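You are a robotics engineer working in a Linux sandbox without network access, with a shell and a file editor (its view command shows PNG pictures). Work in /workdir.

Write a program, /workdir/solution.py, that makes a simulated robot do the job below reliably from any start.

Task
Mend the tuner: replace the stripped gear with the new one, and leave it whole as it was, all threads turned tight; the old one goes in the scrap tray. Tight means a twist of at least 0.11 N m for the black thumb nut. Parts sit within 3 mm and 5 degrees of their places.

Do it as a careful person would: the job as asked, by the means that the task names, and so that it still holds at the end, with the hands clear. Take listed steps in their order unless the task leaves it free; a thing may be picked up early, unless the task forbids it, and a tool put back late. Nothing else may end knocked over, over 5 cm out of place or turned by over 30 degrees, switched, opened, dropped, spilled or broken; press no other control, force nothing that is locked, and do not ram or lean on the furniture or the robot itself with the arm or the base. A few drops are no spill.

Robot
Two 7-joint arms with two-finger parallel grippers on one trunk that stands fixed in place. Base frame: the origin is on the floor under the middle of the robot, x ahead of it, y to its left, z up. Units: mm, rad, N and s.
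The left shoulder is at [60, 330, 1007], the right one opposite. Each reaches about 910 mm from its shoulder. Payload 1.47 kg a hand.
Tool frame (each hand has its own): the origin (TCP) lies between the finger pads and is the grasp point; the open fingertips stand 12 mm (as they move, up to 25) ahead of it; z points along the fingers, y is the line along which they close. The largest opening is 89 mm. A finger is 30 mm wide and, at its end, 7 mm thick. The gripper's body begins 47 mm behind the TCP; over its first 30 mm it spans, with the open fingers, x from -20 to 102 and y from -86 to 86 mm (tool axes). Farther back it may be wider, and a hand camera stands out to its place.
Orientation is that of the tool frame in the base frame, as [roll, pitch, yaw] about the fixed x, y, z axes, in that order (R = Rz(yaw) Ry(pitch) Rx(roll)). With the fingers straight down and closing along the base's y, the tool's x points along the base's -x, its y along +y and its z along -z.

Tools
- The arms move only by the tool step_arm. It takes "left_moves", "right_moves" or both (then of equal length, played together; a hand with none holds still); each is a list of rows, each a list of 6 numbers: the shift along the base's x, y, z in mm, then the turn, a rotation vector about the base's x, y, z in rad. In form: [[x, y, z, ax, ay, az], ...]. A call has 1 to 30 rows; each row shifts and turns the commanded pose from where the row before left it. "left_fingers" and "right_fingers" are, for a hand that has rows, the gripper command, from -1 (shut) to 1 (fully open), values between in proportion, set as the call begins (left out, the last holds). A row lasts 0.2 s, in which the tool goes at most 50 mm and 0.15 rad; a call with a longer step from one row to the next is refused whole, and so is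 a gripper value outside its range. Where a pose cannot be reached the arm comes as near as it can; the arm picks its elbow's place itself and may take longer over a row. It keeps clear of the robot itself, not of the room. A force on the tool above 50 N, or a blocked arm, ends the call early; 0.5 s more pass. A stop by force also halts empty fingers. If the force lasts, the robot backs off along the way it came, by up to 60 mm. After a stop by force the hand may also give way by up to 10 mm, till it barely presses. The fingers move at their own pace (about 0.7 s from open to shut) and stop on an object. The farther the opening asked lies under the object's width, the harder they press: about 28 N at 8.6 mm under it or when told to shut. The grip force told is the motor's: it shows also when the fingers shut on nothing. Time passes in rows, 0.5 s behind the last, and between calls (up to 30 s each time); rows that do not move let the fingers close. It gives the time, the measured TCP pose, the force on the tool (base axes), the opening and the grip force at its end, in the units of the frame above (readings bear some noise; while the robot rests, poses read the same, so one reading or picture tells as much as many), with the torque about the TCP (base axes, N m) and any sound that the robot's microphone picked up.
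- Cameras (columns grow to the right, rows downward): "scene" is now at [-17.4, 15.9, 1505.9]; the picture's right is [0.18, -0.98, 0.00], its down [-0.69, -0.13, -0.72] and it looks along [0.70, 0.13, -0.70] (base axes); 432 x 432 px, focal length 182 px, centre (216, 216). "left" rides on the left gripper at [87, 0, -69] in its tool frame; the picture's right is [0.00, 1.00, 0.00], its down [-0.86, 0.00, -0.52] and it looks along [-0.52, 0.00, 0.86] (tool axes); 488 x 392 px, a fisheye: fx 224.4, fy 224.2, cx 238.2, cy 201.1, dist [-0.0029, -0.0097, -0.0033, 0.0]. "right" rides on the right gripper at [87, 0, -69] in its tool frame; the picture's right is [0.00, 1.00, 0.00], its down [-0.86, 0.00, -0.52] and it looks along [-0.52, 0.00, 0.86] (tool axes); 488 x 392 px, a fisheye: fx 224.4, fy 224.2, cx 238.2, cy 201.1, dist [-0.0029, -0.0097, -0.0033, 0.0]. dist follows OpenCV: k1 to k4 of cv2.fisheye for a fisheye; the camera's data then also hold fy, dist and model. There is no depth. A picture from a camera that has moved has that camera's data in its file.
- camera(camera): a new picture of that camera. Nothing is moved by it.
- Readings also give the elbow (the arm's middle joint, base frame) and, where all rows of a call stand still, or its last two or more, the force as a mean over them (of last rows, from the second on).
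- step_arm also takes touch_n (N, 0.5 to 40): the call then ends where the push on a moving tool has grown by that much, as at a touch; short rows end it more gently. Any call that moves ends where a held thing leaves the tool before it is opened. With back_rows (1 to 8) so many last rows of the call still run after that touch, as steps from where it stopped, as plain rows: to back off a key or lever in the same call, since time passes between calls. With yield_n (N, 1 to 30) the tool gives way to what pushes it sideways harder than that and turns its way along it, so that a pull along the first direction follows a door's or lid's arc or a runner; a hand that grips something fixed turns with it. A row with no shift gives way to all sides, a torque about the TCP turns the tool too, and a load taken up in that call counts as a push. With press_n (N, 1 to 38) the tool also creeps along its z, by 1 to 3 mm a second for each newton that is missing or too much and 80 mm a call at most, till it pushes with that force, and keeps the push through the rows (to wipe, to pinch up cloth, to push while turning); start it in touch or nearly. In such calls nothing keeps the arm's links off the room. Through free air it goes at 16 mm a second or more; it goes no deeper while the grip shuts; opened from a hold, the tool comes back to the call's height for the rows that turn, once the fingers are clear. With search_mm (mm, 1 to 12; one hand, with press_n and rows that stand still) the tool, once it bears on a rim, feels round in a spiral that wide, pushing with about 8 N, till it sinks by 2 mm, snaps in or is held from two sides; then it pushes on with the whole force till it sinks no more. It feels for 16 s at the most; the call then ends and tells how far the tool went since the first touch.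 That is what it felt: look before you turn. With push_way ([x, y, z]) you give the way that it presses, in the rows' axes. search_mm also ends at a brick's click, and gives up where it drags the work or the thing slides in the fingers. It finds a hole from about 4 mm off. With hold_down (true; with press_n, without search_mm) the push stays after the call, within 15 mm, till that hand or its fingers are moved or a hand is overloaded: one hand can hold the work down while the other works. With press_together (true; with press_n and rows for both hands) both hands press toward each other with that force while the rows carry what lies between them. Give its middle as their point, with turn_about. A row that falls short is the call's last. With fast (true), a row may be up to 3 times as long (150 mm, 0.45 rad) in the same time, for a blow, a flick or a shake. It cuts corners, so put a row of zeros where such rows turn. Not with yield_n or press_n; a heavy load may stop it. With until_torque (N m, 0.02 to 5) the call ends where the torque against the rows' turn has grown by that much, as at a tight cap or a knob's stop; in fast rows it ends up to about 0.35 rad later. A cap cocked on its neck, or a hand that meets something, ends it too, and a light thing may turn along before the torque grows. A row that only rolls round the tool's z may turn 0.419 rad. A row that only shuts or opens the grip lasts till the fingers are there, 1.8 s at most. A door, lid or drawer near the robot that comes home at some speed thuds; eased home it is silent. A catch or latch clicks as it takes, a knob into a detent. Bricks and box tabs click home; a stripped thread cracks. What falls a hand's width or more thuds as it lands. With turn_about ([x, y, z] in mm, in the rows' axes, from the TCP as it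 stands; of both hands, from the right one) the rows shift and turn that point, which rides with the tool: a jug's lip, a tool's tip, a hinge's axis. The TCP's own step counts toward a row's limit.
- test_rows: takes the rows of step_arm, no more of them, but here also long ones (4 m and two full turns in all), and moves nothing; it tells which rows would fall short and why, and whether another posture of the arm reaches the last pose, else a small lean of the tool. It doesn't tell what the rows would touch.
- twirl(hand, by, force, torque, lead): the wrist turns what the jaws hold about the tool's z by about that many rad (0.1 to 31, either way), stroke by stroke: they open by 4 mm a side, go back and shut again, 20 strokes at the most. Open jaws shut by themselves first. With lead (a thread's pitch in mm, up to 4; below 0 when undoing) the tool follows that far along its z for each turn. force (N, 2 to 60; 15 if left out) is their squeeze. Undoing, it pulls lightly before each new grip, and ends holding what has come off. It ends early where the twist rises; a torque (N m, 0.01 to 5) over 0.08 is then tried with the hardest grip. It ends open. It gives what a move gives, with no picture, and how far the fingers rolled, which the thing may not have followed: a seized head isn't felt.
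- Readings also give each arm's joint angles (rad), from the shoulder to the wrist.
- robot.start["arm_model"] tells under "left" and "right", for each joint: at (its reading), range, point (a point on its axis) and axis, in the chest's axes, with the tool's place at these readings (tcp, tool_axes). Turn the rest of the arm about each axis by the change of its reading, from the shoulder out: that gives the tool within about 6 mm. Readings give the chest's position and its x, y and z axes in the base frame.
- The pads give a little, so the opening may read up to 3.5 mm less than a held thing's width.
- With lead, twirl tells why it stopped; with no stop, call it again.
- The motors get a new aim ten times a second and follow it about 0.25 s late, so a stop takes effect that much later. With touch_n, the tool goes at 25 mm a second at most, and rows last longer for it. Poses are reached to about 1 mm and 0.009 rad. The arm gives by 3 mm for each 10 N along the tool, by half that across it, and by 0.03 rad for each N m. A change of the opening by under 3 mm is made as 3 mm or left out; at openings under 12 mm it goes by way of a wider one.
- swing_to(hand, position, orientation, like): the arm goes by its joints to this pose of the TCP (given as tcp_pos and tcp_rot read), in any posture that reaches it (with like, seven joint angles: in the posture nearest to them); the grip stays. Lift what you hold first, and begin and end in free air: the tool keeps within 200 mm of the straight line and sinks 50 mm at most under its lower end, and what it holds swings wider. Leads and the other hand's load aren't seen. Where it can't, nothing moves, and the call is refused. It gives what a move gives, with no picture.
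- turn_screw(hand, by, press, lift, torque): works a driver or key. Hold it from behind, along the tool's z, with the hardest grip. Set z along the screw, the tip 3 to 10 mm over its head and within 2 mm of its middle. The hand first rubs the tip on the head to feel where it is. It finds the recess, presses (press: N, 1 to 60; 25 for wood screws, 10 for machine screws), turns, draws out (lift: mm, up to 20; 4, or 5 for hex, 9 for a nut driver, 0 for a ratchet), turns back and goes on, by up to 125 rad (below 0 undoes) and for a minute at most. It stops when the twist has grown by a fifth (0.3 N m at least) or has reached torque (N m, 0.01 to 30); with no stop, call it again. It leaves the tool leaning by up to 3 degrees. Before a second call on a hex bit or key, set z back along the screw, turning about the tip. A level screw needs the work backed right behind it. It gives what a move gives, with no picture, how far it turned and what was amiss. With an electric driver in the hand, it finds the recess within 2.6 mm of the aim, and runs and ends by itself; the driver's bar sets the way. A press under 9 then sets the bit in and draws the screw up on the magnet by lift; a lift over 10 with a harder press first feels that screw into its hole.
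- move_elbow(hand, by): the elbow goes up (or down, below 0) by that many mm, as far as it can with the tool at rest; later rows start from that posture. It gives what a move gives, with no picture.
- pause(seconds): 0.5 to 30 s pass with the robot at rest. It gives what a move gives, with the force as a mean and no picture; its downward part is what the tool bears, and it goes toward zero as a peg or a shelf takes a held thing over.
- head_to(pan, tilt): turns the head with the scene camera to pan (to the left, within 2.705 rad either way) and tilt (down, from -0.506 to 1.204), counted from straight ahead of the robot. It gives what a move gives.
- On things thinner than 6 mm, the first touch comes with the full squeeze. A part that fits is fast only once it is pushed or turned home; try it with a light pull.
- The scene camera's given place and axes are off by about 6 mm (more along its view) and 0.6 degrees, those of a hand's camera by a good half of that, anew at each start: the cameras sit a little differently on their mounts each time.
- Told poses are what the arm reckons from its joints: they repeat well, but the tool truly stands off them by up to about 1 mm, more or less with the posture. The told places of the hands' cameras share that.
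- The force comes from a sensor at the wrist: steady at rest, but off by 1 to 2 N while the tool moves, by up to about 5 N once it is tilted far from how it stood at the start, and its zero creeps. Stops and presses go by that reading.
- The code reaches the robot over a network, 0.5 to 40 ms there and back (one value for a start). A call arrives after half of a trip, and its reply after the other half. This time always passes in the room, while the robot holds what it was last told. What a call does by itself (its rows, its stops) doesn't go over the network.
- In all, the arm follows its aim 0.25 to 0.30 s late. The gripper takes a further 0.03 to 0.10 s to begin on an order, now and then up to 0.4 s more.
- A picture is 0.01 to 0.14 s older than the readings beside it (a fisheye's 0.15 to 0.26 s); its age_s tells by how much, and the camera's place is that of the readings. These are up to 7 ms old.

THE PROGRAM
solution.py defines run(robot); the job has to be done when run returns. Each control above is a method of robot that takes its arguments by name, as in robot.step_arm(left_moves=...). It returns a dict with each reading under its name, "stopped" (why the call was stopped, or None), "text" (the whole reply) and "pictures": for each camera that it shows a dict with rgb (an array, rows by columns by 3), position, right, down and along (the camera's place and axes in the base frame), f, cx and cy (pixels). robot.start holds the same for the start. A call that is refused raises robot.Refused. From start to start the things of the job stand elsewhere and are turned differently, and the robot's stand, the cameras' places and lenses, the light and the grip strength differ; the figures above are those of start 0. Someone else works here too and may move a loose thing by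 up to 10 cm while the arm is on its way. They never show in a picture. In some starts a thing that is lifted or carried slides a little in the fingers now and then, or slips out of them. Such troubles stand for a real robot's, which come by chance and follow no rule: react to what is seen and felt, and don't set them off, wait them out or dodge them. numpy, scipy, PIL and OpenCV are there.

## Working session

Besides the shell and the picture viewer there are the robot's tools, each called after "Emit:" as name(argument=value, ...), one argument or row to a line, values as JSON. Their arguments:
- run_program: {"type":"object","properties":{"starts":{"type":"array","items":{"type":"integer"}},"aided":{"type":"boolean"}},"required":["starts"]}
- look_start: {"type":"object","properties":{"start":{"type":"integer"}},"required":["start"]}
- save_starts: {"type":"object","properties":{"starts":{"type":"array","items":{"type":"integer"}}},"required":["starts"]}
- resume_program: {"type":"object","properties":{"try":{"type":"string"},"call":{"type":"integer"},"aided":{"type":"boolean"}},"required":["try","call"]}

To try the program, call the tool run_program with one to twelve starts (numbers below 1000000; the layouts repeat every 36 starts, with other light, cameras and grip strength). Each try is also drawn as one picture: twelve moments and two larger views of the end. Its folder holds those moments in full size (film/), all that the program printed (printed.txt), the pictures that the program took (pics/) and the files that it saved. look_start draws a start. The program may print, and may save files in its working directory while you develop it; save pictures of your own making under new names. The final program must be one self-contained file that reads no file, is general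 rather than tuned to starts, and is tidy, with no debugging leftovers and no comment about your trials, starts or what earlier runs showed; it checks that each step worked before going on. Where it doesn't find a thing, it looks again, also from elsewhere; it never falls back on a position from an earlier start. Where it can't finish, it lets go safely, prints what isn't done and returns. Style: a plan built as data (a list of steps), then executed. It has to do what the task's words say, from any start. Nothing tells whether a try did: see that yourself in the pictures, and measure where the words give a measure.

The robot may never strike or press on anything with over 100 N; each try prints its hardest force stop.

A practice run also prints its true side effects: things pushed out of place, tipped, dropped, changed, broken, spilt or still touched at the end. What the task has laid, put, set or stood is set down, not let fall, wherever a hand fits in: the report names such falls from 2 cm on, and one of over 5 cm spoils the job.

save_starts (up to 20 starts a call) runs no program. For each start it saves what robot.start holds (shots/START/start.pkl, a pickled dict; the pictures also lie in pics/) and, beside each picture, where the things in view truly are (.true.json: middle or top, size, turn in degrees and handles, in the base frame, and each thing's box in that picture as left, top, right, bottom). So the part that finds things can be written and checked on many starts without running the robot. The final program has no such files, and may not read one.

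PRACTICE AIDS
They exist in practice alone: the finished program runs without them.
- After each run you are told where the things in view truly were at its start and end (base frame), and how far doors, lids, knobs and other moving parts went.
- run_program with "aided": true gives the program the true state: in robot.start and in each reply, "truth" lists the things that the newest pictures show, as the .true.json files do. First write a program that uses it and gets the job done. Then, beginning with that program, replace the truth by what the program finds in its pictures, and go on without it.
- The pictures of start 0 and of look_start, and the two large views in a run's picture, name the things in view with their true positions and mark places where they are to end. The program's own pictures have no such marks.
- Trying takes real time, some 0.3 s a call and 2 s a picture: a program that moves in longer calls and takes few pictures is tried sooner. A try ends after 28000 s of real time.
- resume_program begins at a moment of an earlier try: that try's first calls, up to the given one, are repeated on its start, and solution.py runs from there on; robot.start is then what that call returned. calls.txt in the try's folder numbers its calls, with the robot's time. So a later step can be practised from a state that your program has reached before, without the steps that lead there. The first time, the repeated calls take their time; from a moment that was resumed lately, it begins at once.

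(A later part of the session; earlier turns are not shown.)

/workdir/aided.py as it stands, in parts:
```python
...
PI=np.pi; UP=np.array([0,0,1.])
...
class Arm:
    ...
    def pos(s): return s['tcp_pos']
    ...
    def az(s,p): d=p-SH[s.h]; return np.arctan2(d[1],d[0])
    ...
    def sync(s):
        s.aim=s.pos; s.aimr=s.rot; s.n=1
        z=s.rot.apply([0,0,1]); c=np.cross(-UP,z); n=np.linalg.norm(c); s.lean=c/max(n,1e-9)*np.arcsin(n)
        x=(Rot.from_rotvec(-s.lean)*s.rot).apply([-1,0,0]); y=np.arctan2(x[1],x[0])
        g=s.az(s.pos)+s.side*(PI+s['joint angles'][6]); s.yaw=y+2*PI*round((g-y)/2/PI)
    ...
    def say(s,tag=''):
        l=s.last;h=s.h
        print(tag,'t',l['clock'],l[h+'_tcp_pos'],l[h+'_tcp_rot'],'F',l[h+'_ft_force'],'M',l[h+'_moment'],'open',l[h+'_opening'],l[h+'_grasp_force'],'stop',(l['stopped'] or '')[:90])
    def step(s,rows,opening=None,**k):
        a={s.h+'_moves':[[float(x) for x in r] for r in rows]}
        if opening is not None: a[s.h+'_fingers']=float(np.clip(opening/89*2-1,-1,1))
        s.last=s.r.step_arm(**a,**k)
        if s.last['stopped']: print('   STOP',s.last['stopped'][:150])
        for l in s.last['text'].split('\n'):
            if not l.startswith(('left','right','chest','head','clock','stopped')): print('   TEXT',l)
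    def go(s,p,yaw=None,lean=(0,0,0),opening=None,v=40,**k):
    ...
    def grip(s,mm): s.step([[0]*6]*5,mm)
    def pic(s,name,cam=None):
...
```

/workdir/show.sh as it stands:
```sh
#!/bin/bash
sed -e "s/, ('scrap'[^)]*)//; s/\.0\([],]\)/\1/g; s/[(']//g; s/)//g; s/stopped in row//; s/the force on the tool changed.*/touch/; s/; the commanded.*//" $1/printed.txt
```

View /workdir/v/a.png

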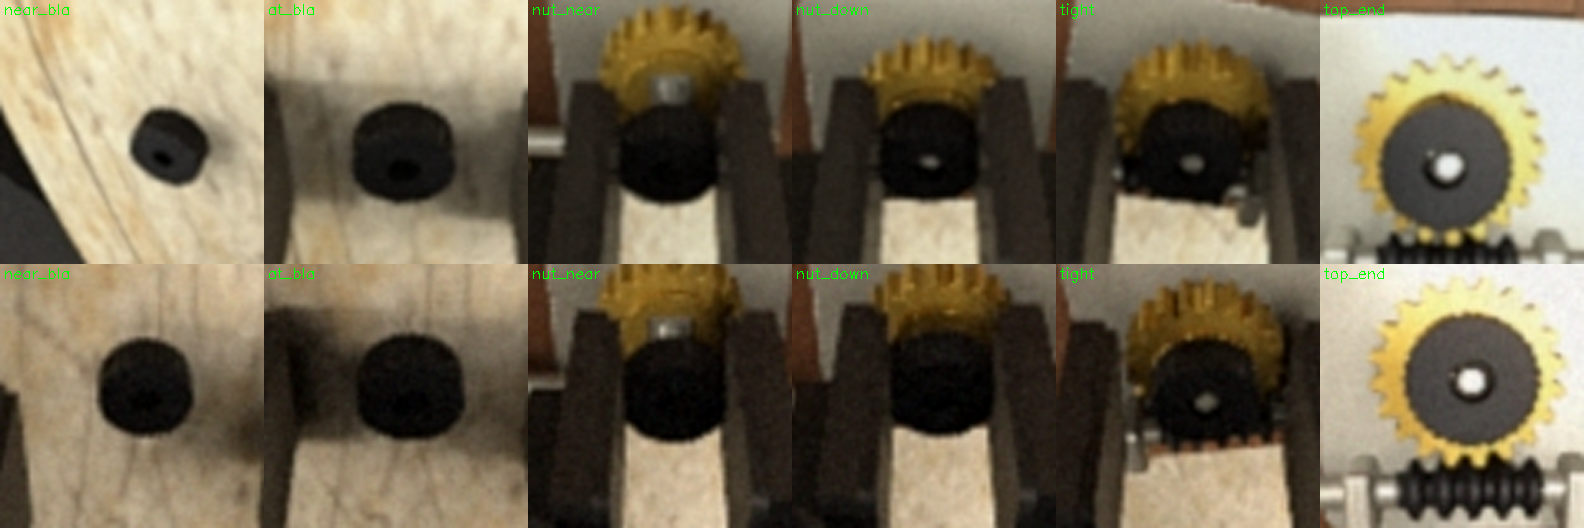

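Emit:
resume_program(
  try="runs/011_start1",
  call=99,
  aided=true,
)

```text
start 1: the program ran to its end; ended at 350 s after 18 calls; force stops 0; side effects: tn nut is still touched; tn gear does not stay where it was left; picture: runs/012_start1/film.png
truly, at the start (base frame, mm): new gear middle [566.0, -227.0, 865.0], turned 173.0 degrees; black thumb nut middle [566.0, -42.0, 914.0], turned -135.0 degrees; stripped gear middle [566.0, -42.0, 905.0], turned -135.0 degrees; scrap tray inside top [686.0, 102.0, 864.0], turned -134.0 degrees; open gear tuner middle [541.0, -30.0, 893.0], turned -135.0 degrees; maple chip middle [530.0, -332.0, 864.0], turned -158.0 degrees; drill chuck middle [721.0, -311.0, 1137.0], turned to 0.0 degrees (shut 0.0, open 360.0); drill quill middle [721.0, -311.0, 1210.0], slid to -0.0 (shut 0.0, open 60.0); drill feed lever middle [670.0, -373.0, 1306.0], turned to -0.0 degrees (shut 0.0, open 100.0); scrap tray middle [686.0, 102.0, 871.0], turned -134.0 degrees
truly, at the end (base frame, mm): new gear middle [565.0, -42.0, 905.0], turned 51.0 degrees; black thumb nut middle [565.0, -42.0, 914.0], turned -24.0 degrees; stripped gear middle [684.0, 98.0, 869.0], turned -136.0 degrees; scrap tray inside top [686.0, 102.0, 864.0], turned -134.0 degrees; open gear tuner middle [541.0, -31.0, 893.0], turned -133.0 degrees; walnut chip middle [707.0, -120.0, 865.0], turned -146.0 degrees; scrap tray middle [686.0, 102.0, 871.0], turned -134.0 degrees; maple chip middle [767.0, -46.0, 865.0], turned -116.0 degrees; beige wood middle [778.0, -99.0, 883.0], slid to 0.0 (shut 0.0, open 15.0); maple heel block middle [778.0, -99.0, 875.0], turned -135.0 degrees; beige wood middle [810.0, -173.0, 883.0], slid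 to 0.0 (shut 0.0, open 15.0); walnut heel block middle [810.0, -173.0, 875.0], turned -135.0 degrees; maple chip middle [530.0, -332.0, 864.0], turned -158.0 degrees; mahogany brace middle [857.0, -58.0, 869.0], turned -135.0 degrees; maple brace middle [893.0, -16.0, 869.0], turned -135.0 degrees; beige wood middle [892.0, -93.0, 869.0], slid to 0.0 (shut 0.0, open 4.0)
truly, parts that move: drill chuck turns from 0 (shut) to 360 (open) degrees: 0 at the start, 0 to 0 on the way, 0 at the end; drill quill slides from 0 (shut) to 60 (open) mm: -0 at the start, -0 to -0 on the way, -0 at the end; drill feed lever turns from 0 (shut) to 100 (open) degrees: -0 at the start, -0 to -0 on the way, -0 at the end; sander switch turns from -12 (shut) to 12 (open) degrees: -12 at the start, -12 to -12 on the way, -12 at the end; beige wood slides from 0 (shut) to 15 (open) mm: 0 at the start, 0 to 0 on the way, 0 at the end; beige wood slides from 0 (shut) to 4 (open) mm: 0 at the start, 0 to 0 on the way, 0 at the end
grip t 331.6 [565.5, -42.3, 936.5] [3.141, 0.0, 0.968] F [-0.1, -0.1, 0.2] M [0.02, -0.02, 0.0] open 18.1 27.5 stop 
   a [('black', [566.0, -43.0, 914.0], -39.0, 180), ('new g', [566.0, -43.0, 905.0], 41.0, 0), ('open ', [542.0, -30.0, 893.0], -136.0, 0)] tcp [565.5, -42.3, 936.5] 18.1
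pull t 333.4 [565.3, -42.4, 939.5] [3.141, 0.0, 0.968] F [0.0, -0.1, 0.0] M [0.01, 0.0, 0.0] open 18.1 28.4 stop 
   a [('black', [566.0, -43.0, 917.0], -39.0, 180), ('new g', [566.0, -43.0, 905.0], 41.0, 0), ('open ', [542.0, -30.0, 893.0], -136.0, 0)] tcp [565.3, -42.4, 939.5] 18.1
back t 335.2 [565.4, -42.3, 936.3] [-3.14, 0.0, 0.968] F [-0.2, -0.2, 0.6] M [0.02, -0.01, 0.01] open 18.1 27.8 stop 
   a [('black', [566.0, -43.0, 914.0], -39.0, 180), ('new g', [566.0, -43.0, 905.0], 41.0, 0), ('open ', [542.0, -30.0, 893.0], -136.0, 0)] tcp [565.4, -42.3, 936.3] 18.1
ccw t 336.4 [565.5, -42.0, 936.3] [-3.14, -0.002, 1.018] F [-0.1, 0.1, 2.7] M [0.04, 0.01, 0.01] open 18.1 27.8 stop 
ccw t 337.6 [565.5, -42.6, 936.3] [-3.14, -0.002, 1.066] F [0.3, 1.1, 2.7] M [0.02, 0.0, -0.01] open 18.1 28.2 stop 
ccw t 338.8 [565.7, -42.7, 936.3] [-3.14, -0.004, 1.118] F [0.4, 0.3, 2.9] M [0.04, 0.0, 0.01] open 18.1 27.5 stop 
ccw t 339.9 [565.8, -42.6, 936.2] [-3.141, -0.002, 1.171] F [0.2, 0.2, 3.1] M [0.06, 0.03, -0.02] open 18.1 27.9 stop 
ccw t 341.1 [565.8, -42.5, 936.2] [3.142, -0.002, 1.213] F [0.0, 0.4, 3.0] M [0.03, 0.03, -0.07] open 18.1 27.8 stop 
ccw t 342.3 [565.8, -42.7, 936.1] [-3.142, -0.001, 1.263] F [-0.1, 0.1, 3.1] M [0.02, 0.02, -0.05] open 18.1 28.1 stop 
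   a [('black', [566.0, -43.0, 914.0], -25.0, 180), ('new g', [566.0, -43.0, 905.0], 50.0, 0), ('open ', [541.0, -31.0, 893.0], -134.0, 0)] tcp [565.8, -42.7, 936.1] 18.1
ccw t 348.4 [564.9, -43.2, 936.0] [3.142, 0.005, -2.023] F [2.4, 0.4, 2.3] M [0.06, -0.03, -0.07] open 18.1 28.1 stop 
   a [('black', [566.0, -42.0, 914.0], -24.0, 179), ('new g', [566.0, -42.0, 905.0], 51.0, 1), ('open ', [541.0, -31.0, 893.0], -133.0, 0)] tcp [564.9, -43.2, 936.0] 18.1
   SHORT [-0.9 -0.4 -4.9]
pull t 350.4 [564.8, -43.0, 936.1] [3.142, 0.001, -2.023] F [3.2, -0.9, -1.1] M [0.02, -0.07, -0.07] open 18.1 27.8 stop 
   a [('black', [565.0, -42.0, 914.0], -24.0, 179), ('new g', [565.0, -42.0, 905.0], 51.0, 1), ('open ', [541.0, -31.0, 893.0], -133.0, 0)] tcp [564.8, -43.0, 936.1] 18.1
```

```bash
cd /workdir; ./show.sh $(ls -d runs/* | tail -1) | cut -c1-170 | head -8
```

```text
grip t 331.6 [565.5, -42.3, 936.5] [3.141, 0, 0.968] F [-0.1, -0.1, 0.2] M [0.02, -0.02, 0] open 18.1 27.5 stop 
   a [black, [566, -43, 914], -39, 180, new g, [566, -43, 905], 41, 0, open , [542, -30, 893], -136, 0] tcp [565.5, -42.3, 936.5] 18.1
pull t 333.4 [565.3, -42.4, 939.5] [3.141, 0, 0.968] F [0, -0.1, 0] M [0.01, 0, 0] open 18.1 28.4 stop 
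   a [black, [566, -43, 917], -39, 180, new g, [566, -43, 905], 41, 0, open , [542, -30, 893], -136, 0] tcp [565.3, -42.4, 939.5] 18.1
back t 335.2 [565.4, -42.3, 936.3] [-3.14, 0, 0.968] F [-0.2, -0.2, 0.6] M [0.02, -0.01, 0.01] open 18.1 27.8 stop 
   a [black, [566, -43, 914], -39, 180, new g, [566, -43, 905], 41, 0, open , [542, -30, 893], -136, 0] tcp [565.4, -42.3, 936.3] 18.1
ccw t 336.4 [565.5, -42, 936.3] [-3.14, -0.002, 1.018] F [-0.1, 0.1, 2.7] M [0.04, 0.01, 0.01] open 18.1 27.8 stop 
ccw t 337.6 [565.5, -42.6, 936.3] [-3.14, -0.002, 1.066] F [0.3, 1.1, 2.7] M [0.02, 0, -0.01] open 18.1 28.2 stop 
```

```bash
cd /workdir; grep -n -m1 twirl runs/011_start4/calls.txt; cat aided.py | sed '/^def run/,$d' > solution.py; cat >> solution.py <<'E'
NAMES=('black thumb nut','open gear tuner')
def roll(a,by,rise,rate=0.4,**k):
    n=int(np.ceil(abs(by)/rate)); y0=a.yaw
    a.step([[0,0,rise/n,0,0,by/n]]*n,**k)
    if a.last['stopped']: a.sync()
    else: a.yaw+=by; a.aim=a.aim+rise*UP; a.aimr=Rot.from_euler('z',by)*a.aimr
    return a.yaw-y0
def weigh(a):
    a.last=a.r.pause(seconds=1.0); return a['mean force'][2]
def run(robot):
    a=Arm(robot,'right'); stud=np.array([530.35,-77.8,0]); az=a.az(stud)
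    lo,hi=az-5.75,az-0.55
    z=935.6; tot=0
    a.go(stud+z*UP,lo,opening=27); w0=weigh(a); print('w0',w0)
    a.grip(0)
    for k in range(10):
        tot+=roll(a,0.03,0); a.step([[0]*6]*2); print(a['moment'][2],end=' ')
    a.pic('x')
    for k in range(9):
        by=hi-a.yaw
        d=roll(a,by,by*0.8/2/PI+0.2,until_torque=0.08); tot+=d; a.say(f'stroke {tot:.2f}'); print('   w',weigh(a)); a.pic('x')
        z=935.6+tot*0.8/2/PI
        if tot>30:
            a.go(stud+(z+3)*UP,v=1); w=weigh(a); print('  lift w',w); a.pic('x')
            if w-w0>-0.6: break
            a.go(stud+z*UP,v=1)
        a.grip(27); roll(a,lo-a.yaw,0); a.go(stud+z*UP); a.grip(0)
    a.go(stud+950*UP,v=3); a.pic('off')
    a.go(stud+936*UP,v=.5,touch_n=2); a.say('down'); a.pic('x')
    z=a.pos[2]; z0=z; tot=0
    for k in range(9):
        by=lo-a.yaw
        d=roll(a,by,by*0.8/2/PI,until_torque=0.06); tot+=d; a.say(f'stroke {tot:.2f}'); a.pic('x')
        z=z0+tot*0.8/2/PI
        if a.last['stopped']: break
        a.grip(27); roll(a,hi-a.yaw,0); a.go(stud+z*UP); a.grip(0)
    a.grip(27); a.go(stud+935.6*UP,az-2)
    for tq in (0.15,0.2,0.25,0.3,0.4,0.5):
        a.last=robot.twirl(hand='right',by=1.5,force=40,torque=tq); a.sync(); print(tq,[l for l in a.last['text'].split('\n') if not l.startswith(('left','right','chest','head','clock'))]); a.pic('x')
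E
```

```text
17:17 90.8 s twirl
```

Emit:
resume_program(
  try="runs/011_start4",
  call=17,
  aided=true,
)

```text
start 4: the program ran to its end; ended at 327 s after 103 calls; force stops 0; side effects: none; picture: runs/013_start4/film.png
truly, at the start (base frame, mm): new gear middle [407.0, -124.0, 865.0], turned 77.0 degrees; black thumb nut middle [530.0, -78.0, 914.0], turned -135.0 degrees; stripped gear middle [530.0, -78.0, 905.0], turned -135.0 degrees; scrap tray inside top [600.0, 57.0, 864.0], turned -131.0 degrees; open gear tuner middle [506.0, -66.0, 893.0], turned -135.0 degrees; drill switch middle [646.0, -307.0, 1249.0], turned to -12.0 degrees (shut -12.0, open 12.0); maple chip middle [495.0, -368.0, 864.0], turned -158.0 degrees; drill chuck middle [686.0, -346.0, 1137.0], turned to 0.0 degrees (shut 0.0, open 360.0); drill quill middle [686.0, -346.0, 1210.0], slid to -0.0 (shut 0.0, open 60.0); drill feed lever middle [634.0, -409.0, 1306.0], turned to -0.0 degrees (shut 0.0, open 100.0); walnut chip middle [672.0, -155.0, 865.0], turned -146.0 degrees; scrap tray middle [600.0, 57.0, 871.0], turned -131.0 degrees
truly, at the end (base frame, mm): new gear middle [407.0, -124.0, 865.0], turned 77.0 degrees; black thumb nut middle [530.0, -77.0, 915.0], turned -58.0 degrees; stripped gear middle [530.0, -77.0, 905.0], turned -139.0 degrees; scrap tray inside top [600.0, 57.0, 864.0], turned -131.0 degrees; open gear tuner middle [506.0, -65.0, 893.0], turned -136.0 degrees; scrap tray middle [600.0, 57.0, 871.0], turned -131.0 degrees; walnut chip middle [672.0, -155.0, 865.0], turned -146.0 degrees; maple chip middle [732.0, -81.0, 865.0], turned -116.0 degrees; beige wood middle [742.0, -134.0, 883.0], slid to 0.0 (shut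 0.0, open 15.0); maple heel block middle [742.0, -134.0, 875.0], turned -135.0 degrees; beige wood middle [774.0, -208.0, 883.0], slid to 0.0 (shut 0.0, open 15.0); walnut heel block middle [774.0, -208.0, 875.0], turned -135.0 degrees; maple chip middle [495.0, -368.0, 864.0], turned -158.0 degrees; mahogany brace middle [822.0, -94.0, 869.0], turned -135.0 degrees; maple brace middle [857.0, -51.0, 869.0], turned -135.0 degrees; beige wood middle [857.0, -129.0, 869.0], slid to 0.0 (shut 0.0, open 4.0)
truly, parts that move: drill switch turns from -12 (shut) to 12 (open) degrees: -12 at the start, -12 to -12 on the way, -12 at the end; drill chuck turns from 0 (shut) to 360 (open) degrees: 0 at the start, 0 to 0 on the way, 0 at the end; drill quill slides from 0 (shut) to 60 (open) mm: -0 at the start, -0 to -0 on the way, -0 at the end; drill feed lever turns from 0 (shut) to 100 (open) degrees: -0 at the start, -0 to -0 on the way, -0 at the end; beige wood slides from 0 (shut) to 15 (open) mm: 0 at the start, 0 to 0 on the way, 0 at the end; beige wood slides from 0 (shut) to 4 (open) mm: 0 at the start, 0 to 0 on the way, 0 at the end
1, 0.0] open 17.7 26.7 stop stopped in row 23 (right hand): the force on the tool changed by as much as was asked; the
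   x [('black', [530.0, -77.0, 919.0], -163.0, 0), ('open ', [505.0, -66.0, 894.0], -134.0, 0)] tcp [530.2, -78.1, 940.6] 17.7
stroke -5.20 t 204.5 [530.4, -77.7, 940.1] [-3.14, -0.002, -2.122] F [0.1, 0.3, -2.1] M [-0.02, -0.06, 0.01] open 17.7 26.5 stop 
   x [('black', [530.0, -78.0, 918.0], -102.0, 0), ('open ', [506.0, -65.0, 894.0], -136.0, 0)] tcp [530.4, -77.7, 940.1] 17.7
stroke -10.40 t 216.6 [530.1, -77.4, 939.8] [-3.135, -0.005, -2.126] F [-0.6, 0.2, 2.8] M [-0.06, 0.0, 0.01] open 17.7 27.3 stop 
   x [('black', [530.0, -77.0, 917.0], -40.0, 0), ('open ', [506.0, -65.0, 893.0], -136.0, 0)] tcp [530.1, -77.4, 939.8] 17.7
stroke -15.60 t 229.4 [531.0, -77.7, 938.1] [-3.136, -0.002, -2.119] F [0.1, 0.4, 2.5] M [-0.1, -0.01, 0.02] open 18.0 26.4 stop 
   x [('black', [530.0, -78.0, 917.0], 22.0, 0), ('open ', [506.0, -66.0, 893.0], -136.0, 0)] tcp [531.0, -77.7, 938.1] 18.0
   STOP stopped in row 13 (right hand): the torque grew by the amount asked; the commanded pose is now the measured one
stroke -20.69 t 242.0 [530.0, -78.2, 937.2] [-3.14, -0.004, -2.002] F [0.1, 0.6, 1.5] M [-0.03, -0.04, -0.03] open 18.0 27.0 stop stopped in row 13 (right hand): the torque grew by the amount asked; the commanded pose is
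   x [('black', [530.0, -77.0, 916.0], 91.0, 0), ('open ', [506.0, -65.0, 893.0], -136.0, 0)] tcp [530.0, -78.2, 937.2] 18.0
0.15 ['fingers rolled: 1.501', 'strokes: 2']
   x [('black', [531.0, -78.0, 916.0], 6.0, 0), ('open ', [506.0, -66.0, 893.0], -136.0, 0)] tcp [530.6, -78.4, 934.3] 27.5
0.2 ['fingers rolled: 1.501', 'strokes: 2']
   x [('black', [530.0, -78.0, 916.0], -79.0, 0), ('open ', [505.0, -66.0, 893.0], -135.0, 0)] tcp [530.9, -78.0, 934.2] 27.5
0.25 ['fingers rolled: 1.501', 'strokes: 2']
   x [('black', [530.0, -77.0, 916.0], -164.0, 0), ('open ', [505.0, -65.0, 893.0], -135.0, 0)] tcp [529.9, -76.7, 934.2] 27.5
0.3 ['fingers rolled: 1.501', 'strokes: 2']
   x [('black', [530.0, -77.0, 915.0], 112.0, 0), ('open ', [506.0, -65.0, 893.0], -136.0, 0)] tcp [530.1, -77.2, 934.7] 27.5
0.4 ['fingers rolled: 1.501', 'strokes: 2']
   x [('black', [530.0, -77.0, 915.0], 27.0, 0), ('open ', [506.0, -65.0, 893.0], -136.0, 0)] tcp [530.5, -77.4, 934.7] 28.1
0.5 ['fingers rolled: 1.501', 'strokes: 2']
   x [('black', [530.0, -77.0, 915.0], -58.0, 0), ('open ', [506.0, -65.0, 893.0], -136.0, 0)] tcp [530.6, -77.7, 934.3] 28.1
```

```bash
cd /workdir; ./show.sh $(ls -d runs/* | tail -1) | sed 's/tcp.*//; s/open 1.*stop//' | cut -c1-150 | head -75
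```

```text
w0 -0.14
-0.02 -0.01 -0.01 -0.01 -0.01 -0.03 -0.02 -0.02 -0.01 -0.02    x [black, [530, -77, 916], -132, 0, open , [506, -66, 893], -134, 0] 
stroke 5.20 t 121.4 [530.2, -78.1, 936.9] [3.138, 0, 3.091] F [-0.7, 0, -0.2] M [-0.04, -0.05, -0.02]  
   w -0.13
   x [black, [530, -78, 916], 148, 0, open , [506, -66, 894], -134, 0] 
stroke 10.40 t 135.0 [529.9, -77.7, 938] [-3.141, 0.002, 3.086] F [-0.4, 0.2, -0.3] M [-0.04, -0.04, -0.02]  
   w -0.35
   x [black, [530, -77, 917], 86, 0, open , [505, -66, 893], -134, 0] 
stroke 15.60 t 148.5 [530.6, -77.8, 938.5] [3.141, 0.002, 3.084] F [0.2, 0.1, -0.1] M [-0.02, -0.02, -0.01]  
   w -0.2
   x [black, [530, -77, 917], 23, 0, open , [505, -66, 894], -134, 0] 
stroke 20.80 t 161.6 [530.4, -77.5, 939.5] [-3.14, 0.005, 3.086] F [0.5, 1, -1] M [-0.05, 0, -0.03]  
   w -0.55
   x [black, [530, -77, 918], -39, 0, open , [505, -66, 894], -134, 0] 
stroke 26.00 t 175.5 [530.1, -77.8, 940.4] [3.141, 0.003, 3.087] F [0.1, 0.3, 0.2] M [-0.04, 0.01, -0.01]  
   w 0.11
   x [black, [530, -78, 919], -101, 0, open , [506, -66, 893], -134, 0] 
stroke 31.20 t 188.7 [530.6, -77.8, 941.3] [3.137, 0.002, 3.088] F [-0.5, 0.5, -0.3] M [-0.08, -0.07, -0.01]  
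   w -0.35
   x [black, [530, -77, 920], -163, 0, open , [506, -66, 893], -134, 0] 
  lift w -0.49
   x [black, [530, -77, 923], -163, 0, open , [505, -66, 893], -134, 0] 
   off [black, [530, -78, 930], -163, 0, open , [505, -66, 893], -134, 0] 
   STOP  23 right hand: touch
down t 200.2 [530.2, -78.1, 940.6] [3.136, 0.002, 3.086] F [0.1, 0.5, -0.2] M [-0.08, -0.01, 0]   23 right hand: touch
   x [black, [530, -77, 919], -163, 0, open , [505, -66, 894], -134, 0] 
stroke -5.20 t 204.5 [530.4, -77.7, 940.1] [-3.14, -0.002, -2.122] F [0.1, 0.3, -2.1] M [-0.02, -0.06, 0.01]  
   x [black, [530, -78, 918], -102, 0, open , [506, -65, 894], -136, 0] 
stroke -10.40 t 216.6 [530.1, -77.4, 939.8] [-3.135, -0.005, -2.126] F [-0.6, 0.2, 2.8] M [-0.06, 0, 0.01]  
   x [black, [530, -77, 917], -40, 0, open , [506, -65, 893], -136, 0] 
stroke -15.60 t 229.4 [531, -77.7, 938.1] [-3.136, -0.002, -2.119] F [0.1, 0.4, 2.5] M [-0.1, -0.01, 0.02]  
   x [black, [530, -78, 917], 22, 0, open , [506, -66, 893], -136, 0] 
   STOP  13 right hand: the torque grew by the amount asked
stroke -20.69 t 242.0 [530, -78.2, 937.2] [-3.14, -0.004, -2.002] F [0.1, 0.6, 1.5] M [-0.03, -0.04, -0.03]   13 right hand: the torque grew by the am
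   x [black, [530, -77, 916], 91, 0, open , [506, -65, 893], -136, 0] 
0.15 [fingers rolled: 1.501, strokes: 2]
   x [black, [531, -78, 916], 6, 0, open , [506, -66, 893], -136, 0] 
0.2 [fingers rolled: 1.501, strokes: 2]
   x [black, [530, -78, 916], -79, 0, open , [505, -66, 893], -135, 0] 
0.25 [fingers rolled: 1.501, strokes: 2]
   x [black, [530, -77, 916], -164, 0, open , [505, -65, 893], -135, 0] 
0.3 [fingers rolled: 1.501, strokes: 2]
   x [black, [530, -77, 915], 112, 0, open , [506, -65, 893], -136, 0] 
0.4 [fingers rolled: 1.501, strokes: 2]
   x [black, [530, -77, 915], 27, 0, open , [506, -65, 893], -136, 0] 
0.5 [fingers rolled: 1.501, strokes: 2]
   x [black, [530, -77, 915], -58, 0, open , [506, -65, 893], -136, 0] 
```

```bash
cd /workdir; ls; ls runs; cat geo.py; cat mont.py; cat show.sh
```

```text
aided.py
geo.py
lib.py
mont.py
pics
runs
shots
show.sh
solution.py
start0
tmp.py
v
003_start0
004_start0
005_start0
006_start0
007_start0
008_start0
009_start0
010_start0
011_start1
011_start12
011_start2
011_start4
011_start6
011_start8
012_start1
013_start4
import numpy as np, cv2, pickle
def project(p,X):
    X=np.asarray(X,float); d=X-np.array(p['position'])
    x=d@np.array(p['right']); y=d@np.array(p['down']); z=d@np.array(p['along'])
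    if p.get('model')=='fisheye':
        r=np.hypot(x,y)+1e-12; th=np.arctan2(r,z); k=p['dist']
        td=th*(1+k[0]*th**2+k[1]*th**4+k[2]*th**6+k[3]*th**8)
        return np.stack([p['cx']+p['f']*td*x/r,p['cy']+p['fy']*td*y/r],-1)
    return np.stack([p['cx']+p['f']*x/z,p['cy']+p['f']*y/z],-1)
def ray(p,uv):
    uv=np.asarray(uv,float)
    a=(uv[...,0]-p['cx'])/p['f']; b=(uv[...,1]-p['cy'])/p.get('fy',p['f'])
    if p.get('model')=='fisheye':
        td=np.hypot(a,b)+1e-12; th=td.copy(); k=p['dist']
        for _ in range(8): th=td/(1+k[0]*th**2+k[1]*th**4+k[2]*th**6+k[3]*th**8)
        v=np.stack([np.sin(th)*a/td,np.sin(th)*b/td,np.cos(th)],-1)
    else:
        v=np.stack([a,b,np.ones_like(a)],-1); v/=np.linalg.norm(v,axis=-1,keepdims=True)
    return v@np.array([p['right'],p['down'],p['along']])
def ortho(p,c,half,res,yaw=0,ex=None,ey=None):
    n=int(2*half/res); g=(np.arange(n)-(n-1)/2)*res
    if ex is None:
        ex=np.array([np.cos(yaw),np.sin(yaw),0]); ey=np.array([np.sin(yaw),-np.cos(yaw),0])
    X=np.array(c,float)+g[None,:,None]*np.array(ex)+g[:,None,None]*np.array(ey)
    uv=project(p,X).astype(np.float32)
    return cv2.remap(p['rgb'],uv[...,0],uv[...,1],cv2.INTER_CUBIC)[:,:,::-1].copy()
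def grid(im,half,res,step=5):
    im=im.copy(); n=im.shape[0]; o=im.copy()
    for k in range(-int(half//step),int(half//step)+1):
        q=int(round((n-1)/2+k*step/res))
        col=(0,255,0) if k==0 else (255,255,0)
        cv2.line(o,(q,0),(q,n),col,1); cv2.line(o,(0,q),(n,q),col,1)
        if k%2==0:
            cv2.putText(im,str(k*step),(q+2,12),0,0.4,(0,0,255),1); cv2.putText(im,str(-k*step),(2,q-2),0,0.4,(0,0,255),1)
            cv2.putText(o,str(k*step),(q+2,12),0,0.4,(0,0,255),1); cv2.putText(o,str(-k*step),(2,q-2),0,0.4,(0,0,255),1)
    return cv2.addWeighted(im,0.7,o,0.3,0)
def L(f): return pickle.load(open(f,'rb'))
import sys, cv2, numpy as np
def mont(ims, cols, out, scale=1.0, labels=None):
    ims=[cv2.resize(i,None,fx=scale,fy=scale,interpolation=cv2.INTER_CUBIC if scale>1 else cv2.INTER_AREA) for i in ims]
    h=max(i.shape[0] for i in ims); w=max(i.shape[1] for i in ims)
    rows=(len(ims)+cols-1)//cols
    M=np.zeros((rows*h,cols*w,3),np.uint8)
    for k,i in enumerate(ims):
        if i.ndim==2: i=np.dstack([i]*3)
        r,c=divmod(k,cols); M[r*h:r*h+i.shape[0],c*w:c*w+i.shape[1]]=i
        if labels: cv2.putText(M,str(labels[k]),(c*w+3,r*h+14),0,0.5,(0,255,0),1)
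    cv2.imwrite(out,M)
if __name__=='__main__':
    out=sys.argv[1]; cols=int(sys.argv[2]); sc=float(sys.argv[3]); fs=sys.argv[4:]
    mont([cv2.imread(f) for f in fs],cols,out,sc,[f.split('/')[-1][:-4] for f in fs])
#!/bin/bash
sed -e "s/, ('scrap'[^)]*)//; s/\.0\([],]\)/\1/g; s/[(']//g; s/)//g; s/stopped in row//; s/the force on the tool changed.*/touch/; s/; the commanded.*//" $1/printed.txt
```

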